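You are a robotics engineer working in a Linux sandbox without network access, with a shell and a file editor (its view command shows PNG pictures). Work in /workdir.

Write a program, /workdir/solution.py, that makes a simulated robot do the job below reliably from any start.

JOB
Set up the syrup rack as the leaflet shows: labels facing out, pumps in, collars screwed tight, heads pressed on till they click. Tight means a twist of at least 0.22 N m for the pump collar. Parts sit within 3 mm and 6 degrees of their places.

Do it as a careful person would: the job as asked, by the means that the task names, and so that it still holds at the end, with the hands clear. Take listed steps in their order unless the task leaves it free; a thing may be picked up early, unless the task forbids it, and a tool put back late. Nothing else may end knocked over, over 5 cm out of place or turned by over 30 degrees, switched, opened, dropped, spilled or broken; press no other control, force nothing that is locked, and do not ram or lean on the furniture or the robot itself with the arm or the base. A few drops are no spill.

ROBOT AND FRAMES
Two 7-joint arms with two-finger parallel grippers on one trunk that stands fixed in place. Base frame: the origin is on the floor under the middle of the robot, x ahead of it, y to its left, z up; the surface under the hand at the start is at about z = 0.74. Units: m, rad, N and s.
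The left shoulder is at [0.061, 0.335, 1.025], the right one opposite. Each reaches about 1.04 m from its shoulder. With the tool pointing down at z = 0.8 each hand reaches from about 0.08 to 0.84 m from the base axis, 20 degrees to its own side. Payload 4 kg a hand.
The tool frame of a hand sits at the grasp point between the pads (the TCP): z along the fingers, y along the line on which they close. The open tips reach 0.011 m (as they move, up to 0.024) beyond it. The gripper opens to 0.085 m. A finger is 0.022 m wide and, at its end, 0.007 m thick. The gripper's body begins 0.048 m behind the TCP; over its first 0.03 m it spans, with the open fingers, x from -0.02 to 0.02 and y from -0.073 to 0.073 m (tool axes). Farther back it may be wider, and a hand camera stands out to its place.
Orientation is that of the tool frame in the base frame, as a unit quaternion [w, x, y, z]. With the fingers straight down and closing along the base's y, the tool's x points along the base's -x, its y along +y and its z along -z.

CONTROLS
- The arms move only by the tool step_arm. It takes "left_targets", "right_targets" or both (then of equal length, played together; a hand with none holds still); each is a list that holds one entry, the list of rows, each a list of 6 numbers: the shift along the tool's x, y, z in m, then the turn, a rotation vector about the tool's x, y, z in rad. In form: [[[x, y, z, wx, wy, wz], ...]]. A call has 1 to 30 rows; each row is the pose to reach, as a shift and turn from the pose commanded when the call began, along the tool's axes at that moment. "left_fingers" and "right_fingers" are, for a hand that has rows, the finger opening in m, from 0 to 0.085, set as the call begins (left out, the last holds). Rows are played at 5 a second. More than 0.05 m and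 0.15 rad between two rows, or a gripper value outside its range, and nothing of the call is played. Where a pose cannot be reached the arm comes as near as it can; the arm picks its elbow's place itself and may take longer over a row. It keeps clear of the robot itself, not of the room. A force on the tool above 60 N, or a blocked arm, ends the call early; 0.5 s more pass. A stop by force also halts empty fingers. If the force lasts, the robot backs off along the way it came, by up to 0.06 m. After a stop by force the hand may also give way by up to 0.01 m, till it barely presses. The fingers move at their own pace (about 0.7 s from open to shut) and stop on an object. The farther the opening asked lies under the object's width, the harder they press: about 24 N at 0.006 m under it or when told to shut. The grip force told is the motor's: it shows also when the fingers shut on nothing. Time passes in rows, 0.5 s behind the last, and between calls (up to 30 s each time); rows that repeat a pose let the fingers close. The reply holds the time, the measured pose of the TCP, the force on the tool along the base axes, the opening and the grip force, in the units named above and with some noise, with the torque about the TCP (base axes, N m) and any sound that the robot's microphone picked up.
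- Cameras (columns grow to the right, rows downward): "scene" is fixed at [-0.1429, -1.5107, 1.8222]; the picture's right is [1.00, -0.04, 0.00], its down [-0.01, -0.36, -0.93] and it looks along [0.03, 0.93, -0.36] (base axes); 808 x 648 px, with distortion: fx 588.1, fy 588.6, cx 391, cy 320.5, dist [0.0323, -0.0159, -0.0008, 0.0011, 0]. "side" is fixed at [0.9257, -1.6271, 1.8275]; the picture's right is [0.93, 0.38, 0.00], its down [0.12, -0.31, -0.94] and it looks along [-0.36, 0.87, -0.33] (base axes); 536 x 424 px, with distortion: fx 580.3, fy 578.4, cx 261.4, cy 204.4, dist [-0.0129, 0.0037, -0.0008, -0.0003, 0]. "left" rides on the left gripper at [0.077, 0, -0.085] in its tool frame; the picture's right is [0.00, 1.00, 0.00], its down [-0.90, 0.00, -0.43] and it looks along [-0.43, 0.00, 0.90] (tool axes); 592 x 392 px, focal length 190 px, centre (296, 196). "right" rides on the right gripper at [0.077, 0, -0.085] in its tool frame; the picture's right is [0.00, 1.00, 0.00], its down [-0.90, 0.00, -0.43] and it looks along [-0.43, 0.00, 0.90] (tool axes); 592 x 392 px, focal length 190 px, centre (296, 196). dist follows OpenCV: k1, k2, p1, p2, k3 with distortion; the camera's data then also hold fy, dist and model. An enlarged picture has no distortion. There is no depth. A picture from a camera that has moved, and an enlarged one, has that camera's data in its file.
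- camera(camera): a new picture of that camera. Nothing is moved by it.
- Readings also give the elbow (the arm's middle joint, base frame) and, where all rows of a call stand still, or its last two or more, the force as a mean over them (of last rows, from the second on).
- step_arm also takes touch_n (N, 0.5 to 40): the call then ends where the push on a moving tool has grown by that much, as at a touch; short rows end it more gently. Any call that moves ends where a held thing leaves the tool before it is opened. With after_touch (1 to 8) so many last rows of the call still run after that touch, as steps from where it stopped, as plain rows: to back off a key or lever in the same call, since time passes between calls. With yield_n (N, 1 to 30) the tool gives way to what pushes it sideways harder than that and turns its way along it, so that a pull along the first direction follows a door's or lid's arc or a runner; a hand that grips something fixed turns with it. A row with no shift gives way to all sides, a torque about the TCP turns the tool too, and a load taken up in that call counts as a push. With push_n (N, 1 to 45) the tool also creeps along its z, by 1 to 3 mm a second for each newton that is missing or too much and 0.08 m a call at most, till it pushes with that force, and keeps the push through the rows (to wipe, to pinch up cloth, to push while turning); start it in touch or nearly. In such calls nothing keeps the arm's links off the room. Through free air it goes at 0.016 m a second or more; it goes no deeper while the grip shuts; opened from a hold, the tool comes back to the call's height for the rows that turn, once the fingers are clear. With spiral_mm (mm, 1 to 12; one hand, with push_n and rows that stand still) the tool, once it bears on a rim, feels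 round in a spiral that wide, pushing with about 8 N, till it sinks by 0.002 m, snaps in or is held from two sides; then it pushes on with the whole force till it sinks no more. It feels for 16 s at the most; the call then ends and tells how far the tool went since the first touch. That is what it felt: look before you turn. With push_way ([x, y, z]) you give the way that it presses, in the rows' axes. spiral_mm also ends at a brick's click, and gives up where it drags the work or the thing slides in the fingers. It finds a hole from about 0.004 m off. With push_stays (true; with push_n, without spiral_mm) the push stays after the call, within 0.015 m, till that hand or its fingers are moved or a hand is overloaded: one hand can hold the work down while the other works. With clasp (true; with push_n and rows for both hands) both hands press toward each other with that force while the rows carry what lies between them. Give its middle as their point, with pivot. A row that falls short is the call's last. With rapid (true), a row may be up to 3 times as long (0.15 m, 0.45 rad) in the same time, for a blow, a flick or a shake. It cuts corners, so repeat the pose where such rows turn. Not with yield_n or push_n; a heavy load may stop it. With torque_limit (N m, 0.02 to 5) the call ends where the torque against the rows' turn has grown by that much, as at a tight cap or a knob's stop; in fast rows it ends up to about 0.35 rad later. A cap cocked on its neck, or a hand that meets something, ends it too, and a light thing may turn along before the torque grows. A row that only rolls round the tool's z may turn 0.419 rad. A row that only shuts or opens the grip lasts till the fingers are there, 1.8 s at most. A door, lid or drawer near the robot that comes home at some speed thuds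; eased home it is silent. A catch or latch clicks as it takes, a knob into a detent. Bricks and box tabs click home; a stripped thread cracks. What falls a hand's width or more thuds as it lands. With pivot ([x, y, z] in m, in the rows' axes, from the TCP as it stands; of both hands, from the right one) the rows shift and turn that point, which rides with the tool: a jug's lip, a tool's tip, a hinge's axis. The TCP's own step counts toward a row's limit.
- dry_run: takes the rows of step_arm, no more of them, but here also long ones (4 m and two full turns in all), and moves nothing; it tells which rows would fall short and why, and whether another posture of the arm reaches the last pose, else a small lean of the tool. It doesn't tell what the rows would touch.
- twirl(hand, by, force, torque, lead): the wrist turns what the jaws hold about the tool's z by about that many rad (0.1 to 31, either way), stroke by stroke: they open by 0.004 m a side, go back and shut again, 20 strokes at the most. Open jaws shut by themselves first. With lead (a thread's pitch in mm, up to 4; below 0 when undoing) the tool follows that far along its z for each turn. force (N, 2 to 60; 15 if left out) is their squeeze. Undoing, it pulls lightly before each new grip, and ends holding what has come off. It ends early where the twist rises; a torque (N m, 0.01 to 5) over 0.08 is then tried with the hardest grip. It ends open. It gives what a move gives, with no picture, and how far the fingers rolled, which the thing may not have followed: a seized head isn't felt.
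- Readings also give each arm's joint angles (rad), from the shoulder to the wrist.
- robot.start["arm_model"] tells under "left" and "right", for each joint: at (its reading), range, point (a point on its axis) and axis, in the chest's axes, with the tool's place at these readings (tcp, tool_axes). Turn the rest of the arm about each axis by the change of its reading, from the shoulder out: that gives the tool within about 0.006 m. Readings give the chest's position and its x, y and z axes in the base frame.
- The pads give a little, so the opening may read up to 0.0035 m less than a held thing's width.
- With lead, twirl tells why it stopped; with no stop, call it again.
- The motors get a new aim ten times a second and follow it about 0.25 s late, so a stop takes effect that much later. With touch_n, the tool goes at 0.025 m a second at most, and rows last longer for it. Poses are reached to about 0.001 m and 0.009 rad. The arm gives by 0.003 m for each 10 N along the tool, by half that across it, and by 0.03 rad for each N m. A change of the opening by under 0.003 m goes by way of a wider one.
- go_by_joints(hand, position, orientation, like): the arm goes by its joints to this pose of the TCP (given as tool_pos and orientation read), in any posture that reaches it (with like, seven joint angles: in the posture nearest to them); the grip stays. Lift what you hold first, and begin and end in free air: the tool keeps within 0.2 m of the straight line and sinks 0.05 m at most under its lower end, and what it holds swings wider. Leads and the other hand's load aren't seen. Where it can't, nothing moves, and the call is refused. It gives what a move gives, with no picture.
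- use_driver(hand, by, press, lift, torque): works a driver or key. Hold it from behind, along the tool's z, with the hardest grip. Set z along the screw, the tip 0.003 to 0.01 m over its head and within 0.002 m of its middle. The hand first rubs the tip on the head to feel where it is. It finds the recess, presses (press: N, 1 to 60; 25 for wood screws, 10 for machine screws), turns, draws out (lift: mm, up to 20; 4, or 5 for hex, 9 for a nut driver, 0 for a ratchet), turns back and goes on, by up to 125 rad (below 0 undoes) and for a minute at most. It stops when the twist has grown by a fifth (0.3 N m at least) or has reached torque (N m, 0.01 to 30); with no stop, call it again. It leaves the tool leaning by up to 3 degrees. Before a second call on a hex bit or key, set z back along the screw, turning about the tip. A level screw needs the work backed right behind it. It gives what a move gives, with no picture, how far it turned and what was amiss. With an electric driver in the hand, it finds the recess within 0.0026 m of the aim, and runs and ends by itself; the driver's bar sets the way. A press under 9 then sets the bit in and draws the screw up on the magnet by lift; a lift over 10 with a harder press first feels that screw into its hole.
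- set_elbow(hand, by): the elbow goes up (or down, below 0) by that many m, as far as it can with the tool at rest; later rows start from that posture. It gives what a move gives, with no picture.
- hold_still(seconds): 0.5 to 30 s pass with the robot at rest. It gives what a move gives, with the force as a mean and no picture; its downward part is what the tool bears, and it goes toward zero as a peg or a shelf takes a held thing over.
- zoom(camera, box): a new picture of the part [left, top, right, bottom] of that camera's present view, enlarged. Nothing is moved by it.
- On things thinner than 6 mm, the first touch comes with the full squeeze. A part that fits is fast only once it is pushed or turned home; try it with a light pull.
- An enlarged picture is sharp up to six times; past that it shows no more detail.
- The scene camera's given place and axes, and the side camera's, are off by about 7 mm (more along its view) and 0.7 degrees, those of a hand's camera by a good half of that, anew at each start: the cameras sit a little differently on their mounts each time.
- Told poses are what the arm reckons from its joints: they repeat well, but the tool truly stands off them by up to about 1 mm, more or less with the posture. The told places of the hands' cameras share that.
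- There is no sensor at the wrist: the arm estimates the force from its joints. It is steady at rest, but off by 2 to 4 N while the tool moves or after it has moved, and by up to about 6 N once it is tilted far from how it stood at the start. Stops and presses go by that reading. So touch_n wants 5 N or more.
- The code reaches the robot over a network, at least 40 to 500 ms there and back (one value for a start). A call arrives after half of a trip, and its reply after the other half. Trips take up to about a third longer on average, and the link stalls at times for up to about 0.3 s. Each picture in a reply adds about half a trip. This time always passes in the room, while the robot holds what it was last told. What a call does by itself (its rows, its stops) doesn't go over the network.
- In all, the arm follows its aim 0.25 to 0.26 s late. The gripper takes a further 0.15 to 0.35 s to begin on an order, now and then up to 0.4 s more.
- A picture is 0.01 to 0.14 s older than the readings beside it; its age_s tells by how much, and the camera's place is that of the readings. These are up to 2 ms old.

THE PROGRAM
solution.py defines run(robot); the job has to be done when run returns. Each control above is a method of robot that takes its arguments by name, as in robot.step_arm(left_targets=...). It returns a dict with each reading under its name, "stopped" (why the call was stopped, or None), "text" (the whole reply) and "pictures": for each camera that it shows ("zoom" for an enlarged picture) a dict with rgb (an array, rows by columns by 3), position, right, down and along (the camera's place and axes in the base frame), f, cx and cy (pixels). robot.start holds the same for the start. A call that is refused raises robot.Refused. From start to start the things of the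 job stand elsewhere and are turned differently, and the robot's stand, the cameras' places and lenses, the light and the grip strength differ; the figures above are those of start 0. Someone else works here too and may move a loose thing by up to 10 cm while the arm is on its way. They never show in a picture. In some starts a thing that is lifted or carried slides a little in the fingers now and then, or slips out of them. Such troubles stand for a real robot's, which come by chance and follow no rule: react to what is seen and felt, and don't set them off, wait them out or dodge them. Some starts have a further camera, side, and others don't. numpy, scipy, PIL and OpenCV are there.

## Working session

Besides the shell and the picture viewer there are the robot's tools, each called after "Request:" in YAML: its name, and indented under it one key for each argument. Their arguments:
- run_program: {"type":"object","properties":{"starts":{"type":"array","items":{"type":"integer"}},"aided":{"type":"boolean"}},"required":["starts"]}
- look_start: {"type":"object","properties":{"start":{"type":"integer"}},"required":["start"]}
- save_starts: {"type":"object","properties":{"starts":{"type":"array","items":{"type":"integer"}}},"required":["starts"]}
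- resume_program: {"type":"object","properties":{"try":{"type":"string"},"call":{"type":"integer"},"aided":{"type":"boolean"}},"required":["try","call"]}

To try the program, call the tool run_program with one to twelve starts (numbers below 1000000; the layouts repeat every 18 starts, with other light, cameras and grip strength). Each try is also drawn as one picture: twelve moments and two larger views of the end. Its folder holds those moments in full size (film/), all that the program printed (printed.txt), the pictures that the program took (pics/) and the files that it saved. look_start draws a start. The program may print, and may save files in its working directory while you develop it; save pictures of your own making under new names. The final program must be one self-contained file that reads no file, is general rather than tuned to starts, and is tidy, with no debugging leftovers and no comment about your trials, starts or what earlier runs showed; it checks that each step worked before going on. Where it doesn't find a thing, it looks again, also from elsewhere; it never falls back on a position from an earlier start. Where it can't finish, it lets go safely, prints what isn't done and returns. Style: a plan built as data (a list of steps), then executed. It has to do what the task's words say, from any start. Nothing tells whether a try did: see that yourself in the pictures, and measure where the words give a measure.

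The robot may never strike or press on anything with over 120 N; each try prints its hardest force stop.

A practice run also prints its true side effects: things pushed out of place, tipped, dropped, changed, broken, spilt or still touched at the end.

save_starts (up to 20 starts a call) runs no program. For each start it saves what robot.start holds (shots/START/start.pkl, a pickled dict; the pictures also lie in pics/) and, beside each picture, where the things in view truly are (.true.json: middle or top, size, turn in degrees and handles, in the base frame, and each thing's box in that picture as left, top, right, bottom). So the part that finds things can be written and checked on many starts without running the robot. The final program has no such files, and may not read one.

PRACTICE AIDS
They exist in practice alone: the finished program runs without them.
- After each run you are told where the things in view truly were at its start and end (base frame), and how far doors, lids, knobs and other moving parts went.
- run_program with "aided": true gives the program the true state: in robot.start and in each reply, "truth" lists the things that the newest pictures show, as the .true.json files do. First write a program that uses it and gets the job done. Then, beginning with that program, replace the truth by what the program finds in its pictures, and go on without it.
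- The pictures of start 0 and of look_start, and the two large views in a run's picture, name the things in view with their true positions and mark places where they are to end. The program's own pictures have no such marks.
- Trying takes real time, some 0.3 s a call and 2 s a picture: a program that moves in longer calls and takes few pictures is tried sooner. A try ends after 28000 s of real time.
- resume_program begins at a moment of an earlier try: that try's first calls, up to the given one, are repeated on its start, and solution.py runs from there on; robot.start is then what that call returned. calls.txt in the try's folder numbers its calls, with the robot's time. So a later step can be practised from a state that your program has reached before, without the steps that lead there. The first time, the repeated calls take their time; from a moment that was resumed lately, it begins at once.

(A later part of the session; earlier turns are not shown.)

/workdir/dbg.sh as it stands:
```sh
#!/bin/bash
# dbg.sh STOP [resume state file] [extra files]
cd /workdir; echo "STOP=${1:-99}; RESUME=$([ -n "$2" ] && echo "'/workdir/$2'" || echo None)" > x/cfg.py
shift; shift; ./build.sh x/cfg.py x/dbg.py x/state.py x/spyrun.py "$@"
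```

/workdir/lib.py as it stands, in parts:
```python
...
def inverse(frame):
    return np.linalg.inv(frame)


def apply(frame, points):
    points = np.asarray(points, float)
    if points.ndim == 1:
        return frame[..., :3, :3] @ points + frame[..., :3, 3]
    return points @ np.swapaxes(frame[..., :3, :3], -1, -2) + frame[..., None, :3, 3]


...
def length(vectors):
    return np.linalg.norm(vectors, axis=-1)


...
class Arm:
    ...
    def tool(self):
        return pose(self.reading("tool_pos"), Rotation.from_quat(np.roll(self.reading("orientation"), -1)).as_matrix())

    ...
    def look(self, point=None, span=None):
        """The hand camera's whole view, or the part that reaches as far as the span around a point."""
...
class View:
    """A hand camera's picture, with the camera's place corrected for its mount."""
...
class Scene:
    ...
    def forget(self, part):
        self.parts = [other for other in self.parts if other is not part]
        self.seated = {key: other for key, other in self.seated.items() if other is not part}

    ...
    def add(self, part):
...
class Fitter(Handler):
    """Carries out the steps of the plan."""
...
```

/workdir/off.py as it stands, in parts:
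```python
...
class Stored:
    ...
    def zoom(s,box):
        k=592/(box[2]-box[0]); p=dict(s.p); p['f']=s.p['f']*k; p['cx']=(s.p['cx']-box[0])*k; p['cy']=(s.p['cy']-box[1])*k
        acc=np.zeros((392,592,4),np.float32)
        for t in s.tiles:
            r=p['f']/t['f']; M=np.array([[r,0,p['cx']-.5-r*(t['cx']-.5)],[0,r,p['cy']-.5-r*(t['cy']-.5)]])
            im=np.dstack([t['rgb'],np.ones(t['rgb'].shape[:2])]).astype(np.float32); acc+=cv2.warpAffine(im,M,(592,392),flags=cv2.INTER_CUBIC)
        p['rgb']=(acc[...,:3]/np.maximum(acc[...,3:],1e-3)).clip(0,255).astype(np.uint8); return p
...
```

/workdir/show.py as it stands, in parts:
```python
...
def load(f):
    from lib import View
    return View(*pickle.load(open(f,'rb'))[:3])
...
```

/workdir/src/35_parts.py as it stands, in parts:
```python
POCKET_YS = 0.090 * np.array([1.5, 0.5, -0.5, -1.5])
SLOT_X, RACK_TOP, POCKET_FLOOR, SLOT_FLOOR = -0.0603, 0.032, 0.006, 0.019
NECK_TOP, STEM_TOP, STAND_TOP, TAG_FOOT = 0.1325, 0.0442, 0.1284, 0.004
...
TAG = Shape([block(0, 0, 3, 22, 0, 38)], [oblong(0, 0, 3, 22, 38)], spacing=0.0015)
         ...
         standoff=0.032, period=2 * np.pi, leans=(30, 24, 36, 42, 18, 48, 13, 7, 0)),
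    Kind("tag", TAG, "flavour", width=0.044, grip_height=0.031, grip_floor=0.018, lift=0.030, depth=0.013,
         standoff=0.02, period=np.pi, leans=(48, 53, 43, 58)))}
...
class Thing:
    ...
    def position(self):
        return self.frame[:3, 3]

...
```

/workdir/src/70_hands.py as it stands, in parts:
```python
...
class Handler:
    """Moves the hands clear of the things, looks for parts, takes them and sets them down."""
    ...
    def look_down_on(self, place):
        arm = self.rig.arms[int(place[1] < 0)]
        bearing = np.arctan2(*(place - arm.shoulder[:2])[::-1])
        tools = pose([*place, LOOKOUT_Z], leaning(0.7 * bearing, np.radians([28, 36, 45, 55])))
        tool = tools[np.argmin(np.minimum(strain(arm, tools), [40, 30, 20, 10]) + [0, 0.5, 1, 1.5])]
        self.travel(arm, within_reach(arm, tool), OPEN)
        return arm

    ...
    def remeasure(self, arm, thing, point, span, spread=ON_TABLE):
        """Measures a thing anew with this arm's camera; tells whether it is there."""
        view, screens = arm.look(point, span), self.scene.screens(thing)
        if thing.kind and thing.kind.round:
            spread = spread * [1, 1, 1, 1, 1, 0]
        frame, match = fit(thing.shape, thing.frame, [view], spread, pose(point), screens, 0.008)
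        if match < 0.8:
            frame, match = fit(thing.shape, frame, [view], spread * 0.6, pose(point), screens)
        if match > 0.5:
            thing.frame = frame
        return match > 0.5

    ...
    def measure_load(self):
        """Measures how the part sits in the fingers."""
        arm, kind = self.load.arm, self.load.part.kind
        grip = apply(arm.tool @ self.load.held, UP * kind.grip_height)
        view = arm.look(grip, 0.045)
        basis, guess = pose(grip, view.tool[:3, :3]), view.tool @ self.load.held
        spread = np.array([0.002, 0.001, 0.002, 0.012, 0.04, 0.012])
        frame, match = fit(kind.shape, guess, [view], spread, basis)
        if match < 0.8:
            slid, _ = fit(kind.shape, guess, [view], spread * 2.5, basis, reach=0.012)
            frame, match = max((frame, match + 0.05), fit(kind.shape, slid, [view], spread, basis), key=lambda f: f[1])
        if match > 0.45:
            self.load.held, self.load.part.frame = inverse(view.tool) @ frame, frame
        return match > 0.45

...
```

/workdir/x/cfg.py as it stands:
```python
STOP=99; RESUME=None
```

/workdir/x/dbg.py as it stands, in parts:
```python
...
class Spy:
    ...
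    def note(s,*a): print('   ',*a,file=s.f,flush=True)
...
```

Request:
run_program:
  starts: [1,2,8]
  aided: true

```text
start 1: the program ran to its end; ended at 1345 s after 742 calls; force stops 0; side effects: none; picture: runs/016_start1/film.png
truly, at the start (base frame, m): caramel bottle middle [0.698, 0.345, 0.806], turned 13.0 degrees; pump stem middle [0.66, -0.215, 0.83], turned -90.0 degrees; caramel tag middle [0.535, 0.041, 0.763], turned -90.0 degrees; banana bottle middle [0.553, 0.454, 0.806], turned -39.0 degrees; pump stem middle [0.66, -0.275, 0.83], turned -90.0 degrees; banana tag middle [0.535, 0.197, 0.763], turned -90.0 degrees; cherry bottle middle [0.695, 0.442, 0.806], turned -47.0 degrees; pump stem middle [0.73, -0.215, 0.83], turned -90.0 degrees; cherry tag middle [0.535, -0.037, 0.763], turned -90.0 degrees; mint bottle middle [0.444, 0.083, 0.806], turned -165.0 degrees; pump stem middle [0.73, -0.275, 0.83], turned -90.0 degrees; mint tag middle [0.535, 0.119, 0.763], turned -90.0 degrees; pump collar middle [0.58, 0.28, 0.749], turned 102.0 degrees; pump head middle [0.598, 0.149, 0.752], turned -179.0 degrees; pump collar middle [0.592, -0.092, 0.749], turned 173.0 degrees; pump head middle [0.843, -0.291, 0.752], turned 154.0 degrees
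truly, at the end (base frame, m): caramel bottle middle [0.758, 0.185, 0.812], turned -91.0 degrees; pump stem middle [0.757, 0.096, 0.841], turned -92.0 degrees; caramel tag middle [0.698, 0.185, 0.781], turned -90.0 degrees; banana bottle middle [0.758, 0.095, 0.812], turned -91.0 degrees; pump stem middle [0.758, 0.005, 0.841], turned -95.0 degrees; banana tag middle [0.698, 0.096, 0.781], turned -90.0 degrees; cherry bottle middle [0.758, 0.005, 0.812], turned -92.0 degrees; pump stem middle [0.758, 0.186, 0.841], turned -92.0 degrees; cherry tag middle [0.698, 0.006, 0.781], turned -90.0 degrees; mint bottle middle [0.758, -0.085, 0.812], turned -92.0 degrees; pump stem middle [0.758, -0.085, 0.841], turned -89.0 degrees; mint tag middle [0.608, 0.065, 0.759], turned -87.0 degrees; pump collar middle [0.758, 0.005, 0.875], turned 85.0 degrees; pump head middle [0.658, 0.147, 0.751], turned 44.0 degrees; pump collar middle [0.758, 0.095, 0.875], turned 157.0 degrees; pump head middle [0.843, -0.291, 0.752], turned 154.0 degrees
head of the caramel syrup: the head slipped out of the fingers
head of the cherry syrup: no hand can get at the head
head of the cherry syrup: no hand can get at the head
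head of the cherry syrup: no hand can get at the head
head of the cherry syrup: no hand can get at the head
head of the cherry syrup: no hand can get at the head
head of the cherry syrup: no hand can get at the head
head of the cherry syrup: no hand can get at the head
head of the cherry syrup: no hand can get at the head
head of the mint syrup: no hand can get at the head
head of the mint syrup: no hand can get at the head
head of the mint syrup: no hand can get at the head
head of the mint syrup: no hand can get at the head
head of the mint syrup: no hand can get at the head
head of the mint syrup: no hand can get at the head
head of the mint syrup: no hand can get at the head
head of the mint syrup: no hand can get at the head
tag of the mint syrup: the tag slipped out of the fingers
tag of the mint syrup: no tag is to be seen
tag of the mint syrup: no tag is to be seen
tag of the mint syrup: no tag is to be seen
tag of the mint syrup: no tag is to be seen
tag of the mint syrup: no tag is to be seen
tag of the mint syrup: no tag is to be seen
tag of the mint syrup: no tag is to be seen
Not done: head of the cherry syrup, head of the mint syrup, tag of the mint syrup

start 2: the program ran to its end; ended at 1119 s after 594 calls; force stops 0; side effects: none; picture: runs/016_start2/film.png
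truly, at the start (base frame, m): caramel bottle middle [0.401, 0.189, 0.806], turned -82.0 degrees; pump stem middle [0.61, -0.265, 0.83], turned -90.0 degrees; caramel tag middle [0.485, -0.009, 0.763], turned -90.0 degrees; banana bottle middle [0.743, 0.46, 0.806], turned -10.0 degrees; pump stem middle [0.61, -0.325, 0.83], turned -90.0 degrees; banana tag middle [0.485, 0.147, 0.763], turned -90.0 degrees; cherry bottle middle [0.829, 0.316, 0.806], turned 94.0 degrees; pump stem middle [0.68, -0.265, 0.83], turned -90.0 degrees; cherry tag middle [0.485, -0.087, 0.763], turned -90.0 degrees; mint bottle middle [0.385, 0.33, 0.806], turned -18.0 degrees; pump stem middle [0.68, -0.325, 0.83], turned -90.0 degrees; mint tag middle [0.485, 0.069, 0.763], turned -90.0 degrees; pump collar middle [0.714, 0.322, 0.749], turned -171.0 degrees; pump head middle [0.587, -0.032, 0.752], turned 147.0 degrees; pump collar middle [0.552, 0.163, 0.749], turned 119.0 degrees; pump head middle [0.554, -0.115, 0.752], turned -33.0 degrees
truly, at the end (base frame, m): caramel bottle middle [0.708, 0.135, 0.812], turned -91.0 degrees; pump stem middle [0.707, -0.045, 0.841], turned -81.0 degrees; caramel tag middle [0.648, 0.136, 0.781], turned -90.0 degrees; banana bottle middle [0.708, 0.046, 0.812], turned -90.0 degrees; pump stem middle [0.708, -0.135, 0.841], turned -94.0 degrees; banana tag middle [0.648, 0.046, 0.781], turned -90.0 degrees; cherry bottle middle [0.708, -0.045, 0.812], turned -90.0 degrees; pump stem middle [0.708, 0.135, 0.841], turned -93.0 degrees; cherry tag middle [0.648, -0.044, 0.781], turned -90.0 degrees; mint bottle middle [0.708, -0.135, 0.812], turned -91.0 degrees; pump stem middle [0.708, 0.046, 0.841], turned -92.0 degrees; mint tag middle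 [0.662, -0.135, 0.777], turned -90.0 degrees; pump collar middle [0.708, 0.135, 0.875], turned 170.0 degrees; pump head middle [0.693, -0.045, 0.925], turned -90.0 degrees; pump collar middle [0.708, -0.045, 0.875], turned 103.0 degrees; pump head middle [0.694, 0.046, 0.925], turned -90.0 degrees
tag of the mint syrup: the tag does not sit in its place
tag of the mint syrup: the tag does not sit in its place
The rack is set up.

start 8: the program ran to its end; ended at 1225 s after 655 calls; force stops 0; side effects: none; picture: runs/016_start8/film.png
truly, at the start (base frame, m): caramel bottle middle [0.311, -0.017, 0.806], turned -67.0 degrees; pump stem middle [0.61, -0.415, 0.83], turned -90.0 degrees; caramel tag middle [0.485, -0.159, 0.763], turned -90.0 degrees; banana bottle middle [0.707, 0.147, 0.806], turned 171.0 degrees; pump stem middle [0.61, -0.475, 0.83], turned -90.0 degrees; banana tag middle [0.485, -0.003, 0.763], turned -90.0 degrees; cherry bottle middle [0.425, 0.245, 0.806], turned 135.0 degrees; pump stem middle [0.68, -0.415, 0.83], turned -90.0 degrees; cherry tag middle [0.485, -0.237, 0.763], turned -90.0 degrees; mint bottle middle [0.621, 0.16, 0.806], turned 177.0 degrees; pump stem middle [0.68, -0.475, 0.83], turned -90.0 degrees; mint tag middle [0.485, -0.081, 0.763], turned -90.0 degrees; pump collar middle [0.808, 0.289, 0.749], turned 18.0 degrees; pump head middle [0.427, -0.31, 0.752], turned -73.0 degrees; pump collar middle [0.705, 0.335, 0.749], turned -121.0 degrees; pump head middle [0.553, -0.103, 0.752], turned 7.0 degrees
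truly, at the end (base frame, m): caramel bottle middle [0.708, -0.015, 0.812], turned -90.0 degrees; pump stem middle [0.708, -0.194, 0.841], turned -93.0 degrees; caramel tag middle [0.648, -0.014, 0.781], turned -90.0 degrees; banana bottle middle [0.708, -0.105, 0.812], turned -90.0 degrees; pump stem middle [0.709, -0.284, 0.841], turned -94.0 degrees; banana tag middle [0.648, -0.104, 0.781], turned -90.0 degrees; cherry bottle middle [0.708, -0.195, 0.812], turned -91.0 degrees; pump stem middle [0.708, -0.015, 0.841], turned -91.0 degrees; cherry tag middle [0.648, -0.194, 0.781], turned -90.0 degrees; mint bottle middle [0.708, -0.285, 0.812], turned -91.0 degrees; pump stem middle [0.709, -0.106, 0.841], turned -80.0 degrees; mint tag middle [0.648, -0.285, 0.781], turned -90.0 degrees; pump collar middle [0.708, -0.195, 0.875], turned -5.0 degrees; pump head middle [0.693, -0.015, 0.925], turned -90.0 degrees; pump collar middle [0.708, -0.285, 0.875], turned -151.0 degrees; pump head middle [0.694, -0.194, 0.925], turned -89.0 degrees
stem of the banana syrup: the stem does not sit in its place
stem of the banana syrup: the stem does not sit in its place
stem of the cherry syrup: the stem does not sit in its place
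stem of the mint syrup: the stem does not sit in its place
stem of the mint syrup: the stem does not sit in its place
stem of the mint syrup: the stem does not sit in its place
The rack is set up.
```

```bash
cd /workdir; grep -E "^    (STEP|LEG|SETBACK)" runs/016_start2/log.txt | cut -c5-70 | paste - - | cut -c1-130; sed -n '/STEP 18/,$p' runs/016_start2/log.txt | sed 's/ T\[[^]]*\]//g; s/ q\[[^]]*\]//g' | cut -c1-210
```

```text
STEP 0 bottle of the caramel syrup call 55	LEG car.bottle r cost 0.8 lean 30 take 57 put 50 
STEP 1 bottle of the banana syrup call 74	LEG ban.bottle l cost 0.8 lean 30 take 41 put -40 
STEP 2 bottle of the cherry syrup call 89	LEG che.bottle l cost 1.4 lean 30 take 13 put -80 STAGE (0.4000 -0
LEG che.bottle r cost 1.3 lean 30 take 80 put -10 	STEP 3 bottle of the mint syrup call 120
LEG min.bottle r cost 0.7 lean 30 take 81 put 10 	STEP 4 stem of the caramel syrup call 134
LEG stem r cost 0.8 lean 36 take 20 put 20 	STEP 5 stem of the banana syrup call 148
LEG stem r cost 0.9 lean 36 take 20 put 20 	STEP 6 stem of the cherry syrup call 164
LEG stem l cost 0.9 lean 42 take -50 put -40 	STEP 7 stem of the mint syrup call 181
LEG stem l cost 0.5 lean 42 take -40 put -40 	STEP 8 collar of the caramel syrup call 197
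LEG collar l cost 4.2 lean 27 take -10 put -10 	STEP 9 collar of the banana syrup call 253
LEG collar r cost 4.5 lean 32 take 50 put 40 	STEP 10 collar of the cherry syrup call 312
LEG collar r cost 4.2 lean 32 take 20 put 20 	STEP 11 collar of the mint syrup call 388
LEG collar r cost 4.7 lean 27 take -0 put -0 	STEP 12 head of the caramel syrup call 441
LEG head l cost 1.7 lean 30 take -18 put -20 	STEP 13 head of the banana syrup call 457
LEG head r cost 1.3 lean 24 take 57 put -0 	STEP 14 head of the cherry syrup call 476
LEG head l cost 2.2 lean 30 take -102 put 20 	STEP 15 head of the mint syrup call 494
LEG head r cost 5.0 lean 18 take -134 put 40 	STEP 16 tag of the caramel syrup call 510
LEG car.tag r cost 3.4 lean 48 take -0 put -0 	STEP 17 tag of the banana syrup call 527
LEG ban.tag r cost 2.8 lean 48 take -0 put -0 	STEP 18 tag of the cherry syrup call 543
LEG che.tag l cost 4.4 lean 48 take -0 put -0 	STEP 19 tag of the mint syrup call 571
LEG min.tag l cost 3.8 lean 48 take -0 put -0 	SETBACK the tag does not sit in its place
SETBACK the tag does not sit in its place	
    STEP 18 tag of the cherry syrup call 543
    LEG che.tag l cost 4.4 lean 48 take -0 put -0 
544 t=1048.3/2275/18 step R=17 | [0.3598,-0.5693,1.0985] F[1.2,2.2,0.6] g0.058/0.0
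545 t=1054.6/2284/18 step L=17 Lfingers=0.058 | [0.4733,-0.0855,0.8117] F[0.6,0.6,0.4] g0.0584/0.0
546 zoom left 2.8
    remeasure True tag 0.86 [-2.5, -0.1, -0.0, -0.0, -0.0, -0.1]
547 t=1057.9/2290/18 step touch_n=12 L=3 | [0.4721,-0.0873,0.7851] F[1.3,0.8,-0.3] g0.0584/0.0
548 t=1060.0/2293/18 step L=1 Lfingers=0.0 | [0.4723,-0.0873,0.7849] F[1.7,2.2,0.9] g0.044/29.4
549 t=1061.5/2296/18 step L=3 | [0.4724,-0.0876,0.8153] F[2.3,2.3,-0.6] g0.044/30.1
550 zoom left 2.9
    measure_load True tag 0.87 [-3.6, 0.0, 2.0, 0.1, 6.6, 0.1]
551 t=1064.0/2303/18 step L=6 | [0.6156,-0.0441,0.8142] F[0.9,0.2,1.0] g0.044/29.6
552 zoom left 2.9
    measure_load True tag 0.79 [0.2, 1.6, -6.4, 0.1, 3.5, 0.0] tag 0.79 [1.1, 0.8, -10.6, 0.6, 4.4, 0.2] tag 0.79 [0.2, -2.1, -1.1, -0.2, 0.2, -0.1]
553 zoom left 1.3
    remeasure True rack 0.90 [-0.8, -0.1, 0.0, 0.0, -0.0, 0.0]
554 t=1066.2/2309/18 step L=2 | [0.6118,-0.0465,0.8217] F[2.8,0.4,0.9] g0.044/29.4
555 t=1067.6/2311/18 step L=3 | [0.6325,-0.0458,0.8189] F[1.3,1.4,1.2] g0.044/29.2
556 t=1068.8/2313/18 step L=2 | [0.633,-0.047,0.8191] F[1.7,0.7,0.3] g0.044/29.0
557 t=1070.1/2317/18 step L=2 | [0.6325,-0.0457,0.8186] F[-0.3,1.1,0.6] g0.044/29.6
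558 t=1071.7/2321/18 step touch_n=8 L=4 | [0.6325,-0.0463,0.8112] F[1.9,1.1,1.7] g0.044/29.5 stopped in row 4 (left hand): TOUCH
559 t=1073.1/2324/18 step touch_n=8 L=3 | [0.6324,-0.0463,0.8113] F[1.9,1.2,1.3] g0.044/30.0 stopped in row 3 (left hand): TOUCH
560 t=1074.3/2326/18 step L=1 | [0.6323,-0.0459,0.8228] F[1.6,0.4,1.7] g0.044/29.9
561 t=1075.5/2328/18 step L=2 | [0.6029,-0.0458,0.8236] F[1.5,1.1,1.9] g0.044/29.7
562 zoom left 3.0
    measure_load True tag 0.65 [-3.0, -1.7, -0.9, 0.2, 5.3, 0.0] tag 0.79 [7.7, -3.0, -9.9, -0.1, -5.5, 0.1] tag 0.76 [0.2, 2.0, -0.8, 0.4, 0.1, 0.2]
563 zoom left 1.4
    remeasure True rack 0.89 [-0.2, -0.4, 0.0, 0.0, -0.0, -0.0]
564 t=1077.9/2336/18 step L=2 | [0.5999,-0.0448,0.8355] F[1.9,0.8,0.0] g0.044/29.5
565 t=1079.3/2339/18 step L=3 | [0.6295,-0.0453,0.8314] F[1.8,1.7,-0.3] g0.044/29.5
566 t=1080.5/2341/18 step L=2 | [0.6292,-0.0459,0.8327] F[1.7,2.6,-1.8] g0.044/29.7
567 t=1081.7/2343/18 step L=2 | [0.6293,-0.0447,0.8316] F[1.3,1.0,1.6] g0.044/29.8
568 t=1083.4/2347/19 step touch_n=8 L=4 | [0.6302,-0.0448,0.8115] F[2.2,2.1,2.8] g0.044/29.5
569 t=1084.8/2349/19 step L=1 Lfingers=0.058 | [0.6293,-0.0453,0.8092] F[1.0,2.0,1.8] g0.058/0.1
570 t=1086.2/2352/19 step L=3 | [0.629,-0.0452,0.8449] F[1.6,2.4,0.7] g0.058/0.1
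571 zoom left 3.5
    remeasure True tag 0.99 [-0.2, 0.9, -0.0, 0.0, -0.0, -0.0]
    STEP 19 tag of the mint syrup call 571
    LEG min.tag l cost 3.8 lean 48 take -0 put -0 
572 t=1088.8/2357/19 step L=6 Lfingers=0.058 | [0.4748,0.0686,0.8196] F[1.7,1.2,0.4] g0.058/0.0
573 zoom left 3.0
    remeasure True tag 0.87 [-2.5, -0.2, -0.0, -0.0, -0.0, -0.0]
574 t=1091.5/2360/19 step touch_n=12 L=3 | [0.4742,0.0693,0.7853] F[0.5,0.4,0.5] g0.058/0.0
575 t=1093.6/2365/19 step L=1 Lfingers=0.0 | [0.4736,0.069,0.7855] F[0.2,1.1,-0.6] g0.044/29.7
576 t=1095.0/2367/19 step L=3 | [0.4739,0.0693,0.8151] F[0.8,1.9,-2.1] g0.044/29.0
577 zoom left 2.9
    measure_load True tag 0.75 [-0.9, 1.2, -0.8, 0.5, 1.9, -0.1] tag 0.73 [6.0, 0.8, -19.2, -0.5, -2.6, -0.4] tag 0.91 [4.0, -1.2, -1.6, -0.2, -5.5, 0.0]
578 t=1098.0/2373/19 step L=8 | [0.6153,-0.135,0.8444] F[2.5,1.7,-0.4] g0.044/29.6
579 zoom left 3.4
    measure_load True tag 0.94 [0.1, -0.3, 0.2, -0.0, -0.2, 0.1]
580 zoom left 1.5
    remeasure True rack 0.90 [-0.3, 0.8, 0.0, 0.0, -0.0, -0.0]
581 t=1100.4/2380/19 step L=3 | [0.6366,-0.1338,0.8407] F[1.2,1.6,1.3] g0.044/29.3
582 t=1101.6/2383/19 step L=2 | [0.6359,-0.1344,0.8397] F[1.1,1.4,0.0] g0.044/29.9
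583 t=1102.8/2385/19 step L=2 | [0.6358,-0.1344,0.8409] F[1.5,1.4,-0.8] g0.044/29.7
584 t=1104.6/2388/19 step touch_n=8 L=4 | [0.6354,-0.135,0.8179] F[0.6,1.5,0.8] g0.044/29.8
585 t=1105.8/2390/19 step L=1 Lfingers=0.058 | [0.6356,-0.1348,0.8185] F[1.3,1.3,0.3] g0.058/0.0
586 t=1107.2/2392/19 step L=3 | [0.635,-0.1346,0.8535] F[0.3,-0.3,-0.9] g0.058/0.0
587 zoom left 3.7
    remeasure False tag 0.46 [-2.2, -1.8, -0.0, -0.0, -0.0, 0.1] tag 0.46 [-0.0, 0.0, -0.0, -0.0, -0.0, 0.0]
    SETBACK the tag does not sit in its place
588 t=1108.8/2395/19 step L=1 Lfingers=0.058 | [0.6349,-0.1347,0.8533] F[0.2,0.6,-1.2] g0.058/0.0
589 t=1110.2/2397/19 step L=3 | [0.6351,-0.1345,0.8889] F[1.7,1.1,-0.8] g0.058/0.0
590 zoom left 4.4
    remeasure False tag 0.49 [-2.2, 0.0, -0.0, 0.0, -0.0, 0.1] tag 0.49 [-0.0, -0.0, -0.0, 0.0, -0.0, 0.0]
    SETBACK the tag does not sit in its place
591 t=1111.7/2401/19 step L=1 Lfingers=0.058 | [0.635,-0.1344,0.8885] F[2.1,0.2,-0.1] g0.058/0.1
592 t=1113.1/2403/19 step L=3 | [0.6353,-0.1343,0.9236] F[1.5,1.6,-0.6] g0.058/0.0
593 zoom left 5.1
    remeasure True tag 0.57 [-2.2, -0.7, -0.0, -0.0, -0.0, 0.1] tag 0.57 [-0.0, -0.0, -0.0, -0.0, -0.0, 0.0]
594 t=1118.4/2413/19 step L=18 | [0.3592,0.5701,1.0983] F[1.1,-0.1,0.4] g0.058/0.1
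```

View /workdir/runs/016_start2/film.png

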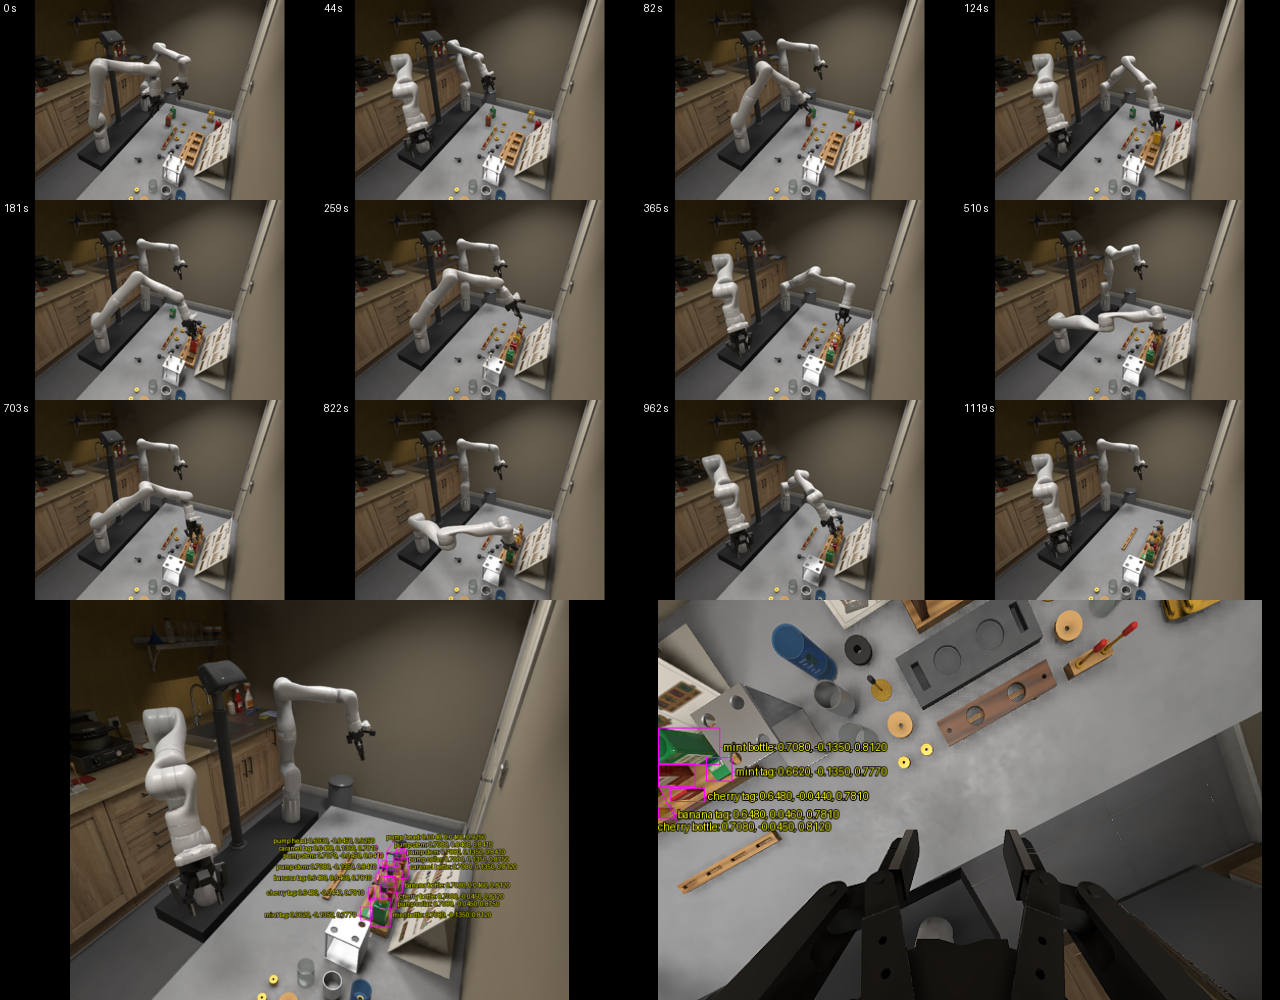

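```bash
cd /workdir && python3 show.py runs/016_start2 3 0.7 p546 p550 p552 p573 p577 p579 p571 p587 p593; python3 -c "
import pickle
for n in (546,550,552,573,577,579,587):
    t=pickle.load(open('runs/016_start2/p%d.pkl'%n,'rb'))[3]
    print(n,[x for x in t if x['name']==('cherry tag' if n<572 else 'mint tag')])
" | cut -c1-420
```

```text
546 [{'name': 'cherry tag', 'centre': [0.485, -0.087, 0.763], 'size': [0.044, 0.006, 0.038], 'yaw': -90.0, 'tilt': 0, 'foot_top_z': [0.744, 0.782]}]
550 [{'name': 'cherry tag', 'centre': [0.485, -0.088, 0.794], 'size': [0.044, 0.006, 0.038], 'yaw': -90.0, 'tilt': 0, 'foot_top_z': [0.775, 0.813]}]
552 [{'name': 'cherry tag', 'centre': [0.631, -0.044, 0.795], 'size': [0.044, 0.006, 0.038], 'yaw': -90.0, 'tilt': 7, 'foot_top_z': [0.775, 0.814]}]
573 [{'name': 'mint tag', 'centre': [0.485, 0.069, 0.763], 'size': [0.044, 0.006, 0.038], 'yaw': -90.0, 'tilt': 0, 'foot_top_z': [0.744, 0.782]}]
577 [{'name': 'mint tag', 'centre': [0.485, 0.069, 0.793], 'size': [0.044, 0.006, 0.038], 'yaw': -90.0, 'tilt': 0, 'foot_top_z': [0.774, 0.812]}]
579 [{'name': 'mint tag', 'centre': [0.623, -0.134, 0.821], 'size': [0.044, 0.006, 0.038], 'yaw': -90.0, 'tilt': 8, 'foot_top_z': [0.801, 0.84]}]
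587 [{'name': 'mint tag', 'centre': [0.662, -0.135, 0.777], 'size': [0.044, 0.006, 0.038], 'yaw': -90.0, 'tilt': 90, 'foot_top_z': [0.774, 0.78]}]
```

View /workdir/v/a.png

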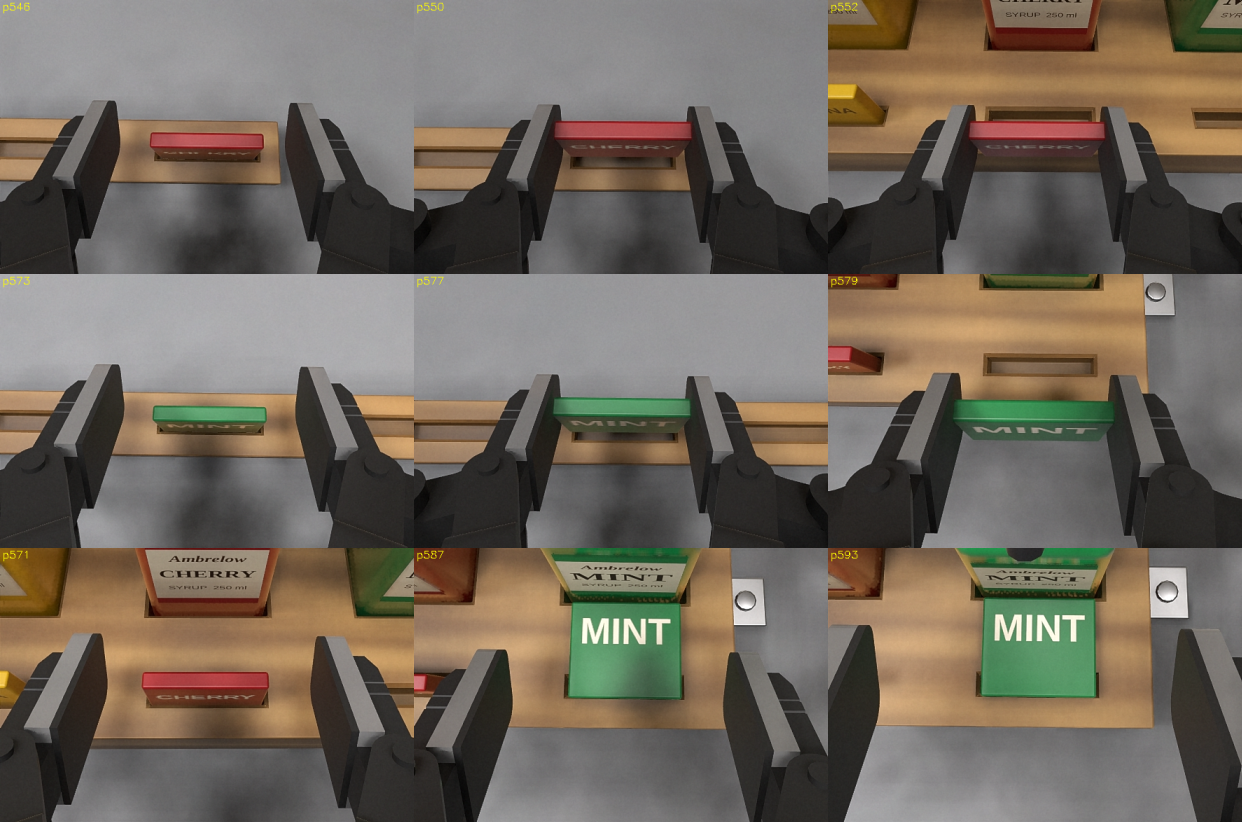

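```bash
cd /workdir && cat > lg.sh <<'EOF'
#!/bin/bash
# lg.sh run from to : log between two patterns, short
sed -n "/$2/,/$3/p" runs/$1/log.txt | sed -E 's/ T\[[^]]*\]//g; s/ q\[[^]]*\]//g; s/t=([0-9]+)\.[0-9]\/[0-9]+\/[0-9]+ step/t\1/; s/stopped in row ([0-9]+) \([a-z]+ hand\):/@\1/; s/, /,/g; s/-0\.0([],])/0\1/g; s/0\.0([],])/0\1/g' | grep -v " zoom \| camera " | cut -c1-${4:-200}
EOF
chmod +x lg.sh; grep -o "holder([^)]*)" runs/016_start*/log.txt; ./lg.sh 016_start1 "STEP 12" "STEP 13" | head -32; ./lg.sh 016_start1 "STEP 19" "no tag" | head -14
python3 - <<'EOF'
import re,pickle,numpy as np,lib as l
np.set_printoptions(precision=1,suppress=True,linewidth=200)
for run in('016_start1',):
  last=None;s=''
  for line in open(f'runs/{run}/log.txt'):
    if ' zoom ' in line: last=int(line.split()[0])
    if 'LEG' in line: print(s); s=line.split()[1]+' '+line.split()[6]
    if 'measure_load' in line:
        p,m,g,tr=pickle.load(open(f'runs/{run}/p{last:03d}.pkl','rb')); v=l.View(p,m,g); k=line.split()[2]
        t=min((t for t in tr if k in t['name']),key=lambda t:l.length(t['centre']-v.tool[:3,3]),default=None)
        if t and l.length(t['centre']-v.tool[:3,3])<.09: s+=f" | {last} {l.apply(l.inverse(v.tool),t['centre'])*1e3} t{t['tilt']}"
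  print(s)
EOF
```

```text
runs/016_start1/log.txt:holder(0.5340 0.0806 0.7400 y0 t0.0)
runs/016_start2/log.txt:holder(0.4866 0.0301 0.7400 y-0 t0.0)
runs/016_start8/log.txt:holder(0.4863 -0.1182 0.7400 y0 t0.0)
    STEP 12 head of the caramel syrup call 403
    LEG head l cost 1.7 lean 30 take -88 put 0 
404 t763 R=15 | [0.358,-0.5683,1.0994] F[-2.0,-0.2,-0.6] g0.052/0.1
405 t767 L=17 Lfingers=0.044 | [0.5945,0.1414,0.8021] F[-2.5,1.2,-0.4] g0.0445/0.0
    remeasure True head 0.96 [3.0,1.3,0,0,0,-0.4]
407 t769 touch_n=12 L=3 | [0.5984,0.1433,0.769] F[-2.5,0.1,-0.6] g0.0445/0.0
408 t771 L=1 Lfingers=0.0 | [0.5982,0.1434,0.7693] F[-2.5,-0.1,-2.7] g0.0299/26.5
409 t773 L=3 | [0.5972,0.1435,0.7995] F[-3.2,-0.3,-2.8] g0.0299/26.9
    measure_load True head 0.95 [0.4,-0.5,-1.3,-0.4,0,-0.1]
411 t776 L=18 | [0.6526,0.1616,0.8752] F[-0.5,-0.2,-0.3] g0.0/20.0 @10 the held thing left the tool; the commanded pose is now the measured one
    SETBACK the head slipped out of the fingers
412 t778 L=7 Lfingers=0.085 | [0.5658,0.1609,1.0793] F[-1.7,-0.2,-1.7] g0.0853/0.1
    LEG head l cost 1.7 lean 30 take -4 put -30 
415 t783 L=13 Lfingers=0.044 | [0.4994,-0.3045,0.8043] F[-2.0,0.2,-2.9] g0.0439/0.0
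    remeasure True head 0.96 [0.3,-1.0,0,0,0,-4.4]
417 t785 touch_n=12 L=5 | [0.5008,-0.3068,0.7697] F[-1.0,-0.4,-0.3] g0.0439/0.1
418 t787 L=1 Lfingers=0.0 | [0.5009,-0.3063,0.769] F[-1.6,0.2,0.5] g0.0296/26.6
419 t788 L=3 | [0.5008,-0.306,0.799] F[-1.0,-0.7,-1.9] g0.0296/27.1
    measure_load True head 0.97 [0.6,-0.6,-1.3,-0.1,0.1,0.1]
421 t793 L=17 | [0.7227,0.2048,0.9607] F[-1.5,0.2,-0.5] g0.0296/26.7
    measure_load True head 0.98 [0.1,0,-0.1,-0.1,-0.2,-0.2]
    remeasure True stem 1.00 [0.6,1.6,0,0,0,0]
424 t795 L=3 | [0.7505,0.1894,0.9568] F[-2.2,-0.7,-3.0] g0.0296/26.8
425 t796 L=2 | [0.7506,0.1895,0.9578] F[-0.7,1.2,-1.9] g0.0296/26.5
426 t797 L=2 | [0.7511,0.1909,0.957] F[-0.1,1.1,-1.8] g0.0296/26.6
427 t798 touch_n=8 L=3 | [0.7509,0.1901,0.9484] F[-1.8,-0.6,2.3] g0.0296/26.7
428 t801 push_n=21 push_way=[-0.4968,0.0041,0.8678] L=8 | [0.7528,0.1898,0.9426] F[-4.5,0.1,18.6] g0.0296/26.3 heard: snap
429 t803 L=1 Lfingers=0.044 | [0.7537,0.1899,0.9423] F[-1.1,0.1,-2.1] g0.0439/0.0
430 t805 L=3 | [0.7511,0.1909,0.9568] F[-2.9,-1.0,-2.3] g0.0439/0.1
    remeasure True head 0.97 [-0.8,0,0,0,0,0.5]
    STEP 13 head of the banana syrup call 431
    STEP 19 tag of the mint syrup call 512
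    LEG min.tag r cost 3.1 lean 43 take 0 put 0 
513 t932 R=6 Rfingers=0.058 | [0.5234,0.1191,0.8199] F[-2.4,-0.6,-1.5] g0.058/0.1
    remeasure True tag 0.82 [-0.6,-0.2,0,0,0,0.2]
515 t935 touch_n=12 R=3 | [0.5232,0.1201,0.7858] F[-2.4,-0.3,-1.2] g0.058/0.0
516 t936 R=1 Rfingers=0.0 | [0.5234,0.1193,0.7859] F[-2.7,-0.2,0.8] g0.0439/26.5
517 t938 R=3 | [0.5238,0.1194,0.8155] F[-2.9,-0.6,-1.7] g0.0439/26.9
    measure_load True tag 0.87 [1.0,0.2,-2.4,0,-0.3,0.4]
519 t941 R=8 | [0.6668,-0.0843,0.824] F[-3.4,-0.1,-0.6] g0.0/22.3 @8 the held thing left the tool; the commanded pose is now the measured one
    SETBACK the tag slipped out of the fingers
520 t943 R=6 | [0.6663,-0.0853,1.0804] F[-2.7,0,-1.6] g0.0/21.5
521 t=948.3/2078/23 go_b hand=right position=[0.36,-0.57,1.1] orientation=[0.037,0.958,-0.2446,0.1448] like=[0,0,0,1.8,0,0.9,0] | [0.36,-0.5701,1.0993] F[-0.8,-0.2,0.2] g0.0/21.8
522 t952 R=13 Rfingers=0.085 | [0.5858,-0.0838,1.0822] F[-1.7,-0.5,-1.5] g0.0853/0.0
525 t957 R=13 | [0.3602,-0.5694,1.1011] F[-2.4,-0.9,-1.2] g0.0853/0.0

car.bottle 30 | 33 [-29.1   1.2  69.8] t0 | 35 [-28.9  -1.2  69. ] t0
ban.bottle 30 | 47 [-29.3   1.2  68.7] t0 | 49 [-28.8   0.2  69.1] t1
che.bottle 30 | 62 [-27.9   0.9  69.8] t0 | 64 [-29.8  -0.1  72.9] t1
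min.bottle 30 | 82 [-28.9  -1.3  68.7] t0 | 84 [-29.3  -1.2  72.9] t1 | 94 [-28.9  -0.1  73.3] t1
stem 42 | 106 [-45.   -0.2  66.2] t0 | 108 [-44.6  -0.6  66.6] t0
stem 42 | 122 [-44.5   0.1  66.8] t0 | 124 [-44.2   0.3  65.9] t0
stem 42 | 138 [-45.1   0.1  65.7] t0 | 140 [-45.3   0.   65.8] t0
stem 36 | 154 [-40.1   1.   70.8] t0 | 156 [-39.2   1.5  70.3] t0
collar 27
collar 27 | 229 [-0.4  0.2 21.6] t0 | 231 [ 0.1 -0.3 21.2] t1
collar 32 | 288 [-1.5  1.2 21.5] t0 | 290 [-2.4  0.9 21.5] t1
collar 38
head 30 | 410 [-13.2  -0.2  12.9] t0
head 30
head 30
car.tag 43 | 473 [-6.1  1.1 24.5] t0 | 475 [-6.   0.6 24.2] t0
ban.tag 48 | 487 [-8.3  0.5 25.1] t0 | 489 [-7.8  1.6 24.2] t0
che.tag 43 | 502 [-6.   0.6 24.6] t0 | 504 [-6.7  0.9 25. ] t0
min.tag 43 | 518 [-6.8  1.2 25.7] t0
```

```bash
cd /workdir && python3 - <<'EOF'
import re
def sub(f,a,b):
    s=open(f).read(); assert a in s,(f,a); open(f,'w').write(s.replace(a,b))
sub('src/35_parts.py','0.032, 0.006, 0.019','0.032, 0.006, 0.022')
sub('src/35_parts.py','lift=0.030, depth=0.013','lift=0.030, depth=0.010')
sub('src/70_hands.py','0.012, 0.04, 0.012])','0.012, 0.006 if kind.shape is TAG else 0.02, 0.012])')
sub('src/70_hands.py','''        if match < 0.8:
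            slid''','''        if match < 0.8 and kind.shape is not TAG:
            slid''')
EOF
cat > ed.py <<'EOF'
def sub(f,a,b,n=1):
    f=f if '/' in f or f.endswith('.py') else __import__('glob').glob(f'/workdir/src/{f}*.py')[0]
    s=open(f).read(); assert s.count(a)>=1,(f,a); assert n!=1 or s.count(a)==1,('many',f,a); open(f,'w').write(s.replace(a,b))
EOF
cat > x/slipdata.py <<'EOF'
_lose=Handler.lose; _choose=Fitter.choose_leg; _gaveup=set()
def lose2(f,part,why="is not where it was seen"):
    if 'slipped' in why:
        f.scene.forget(part); spy=f.rig.robot
        for d in([-.12,.0],[-.22,.1]):
            with suppress(Setback):
                a=f.look_down_on(np.maximum(part.position[:2]+d,[.33,-1])); a.look()
                for y in(20,130):
                    for x in(90,280): spy.zoom(camera=a.name,box=[x,y,x+222,y+147])
        spy.note('FALLEN',[(t['name'],t['centre'],t['yaw'],t['tilt']) for t in spy.truth if part.kind.name in t['name']])
    _lose(f,part,why)
def choose2(f,step):
    if step in _gaveup: raise KeyError
    try: return _choose(f,step)
    except Setback as e:
        if str(e).startswith('no ') and 'way' not in str(e): _gaveup.add(step)
        raise
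_carry=Fitter.carry_out
def carry2(f,step):
    try: return _carry(f,step)
    except KeyError: return False
Handler.lose=lose2; Fitter.choose_leg=choose2; Fitter.carry_out=carry2
_p=print
def print(*a,**k):
    if k or 'Not done' in str(a) or 'set up' in str(a): _p(*a,**k)
EOF
./dbg.sh 99 "" x/slipdata.py; python3 -c "import solution"; python3 -c "
import pickle
for n in (413,523):
    print([(x['name'],x['centre'],x['yaw'],x['tilt'],x['foot_top_z']) for x in pickle.load(open('runs/016_start1/p%d.pkl'%n,'rb'))[3] if x['tilt']>5])"; grep " camera " runs/016_start1/log.txt | head -24 | tr '\n' ' '; python3 show.py runs/016_start1 2 1 p413 p523
```

```text
[('pump head', [0.658, 0.147, 0.751], 44.0, 75, [0.726, 0.775])]
[('pump head', [0.658, 0.147, 0.751], 44.0, 75, [0.726, 0.775])]
3 camera left 1.0 4 camera right 1.0 5 camera right 1.0 15 camera left 1.0 413 camera left 1.0 523 camera right 1.0 527 camera left 1.0 529 camera left 1.0 532 camera right 1.0 534 camera right 1.0 537 camera right 1.0 541 camera left 1.0 544 camera left 1.0 546 camera left 1.0 549 camera left 1.0 552 camera right 1.0 555 camera left 1.0 557 camera left 1.0 560 camera right 1.0 563 camera right 1.0 565 camera right 1.0 569 camera left 1.0 572 camera left 1.0 574 camera left 1.0 
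```

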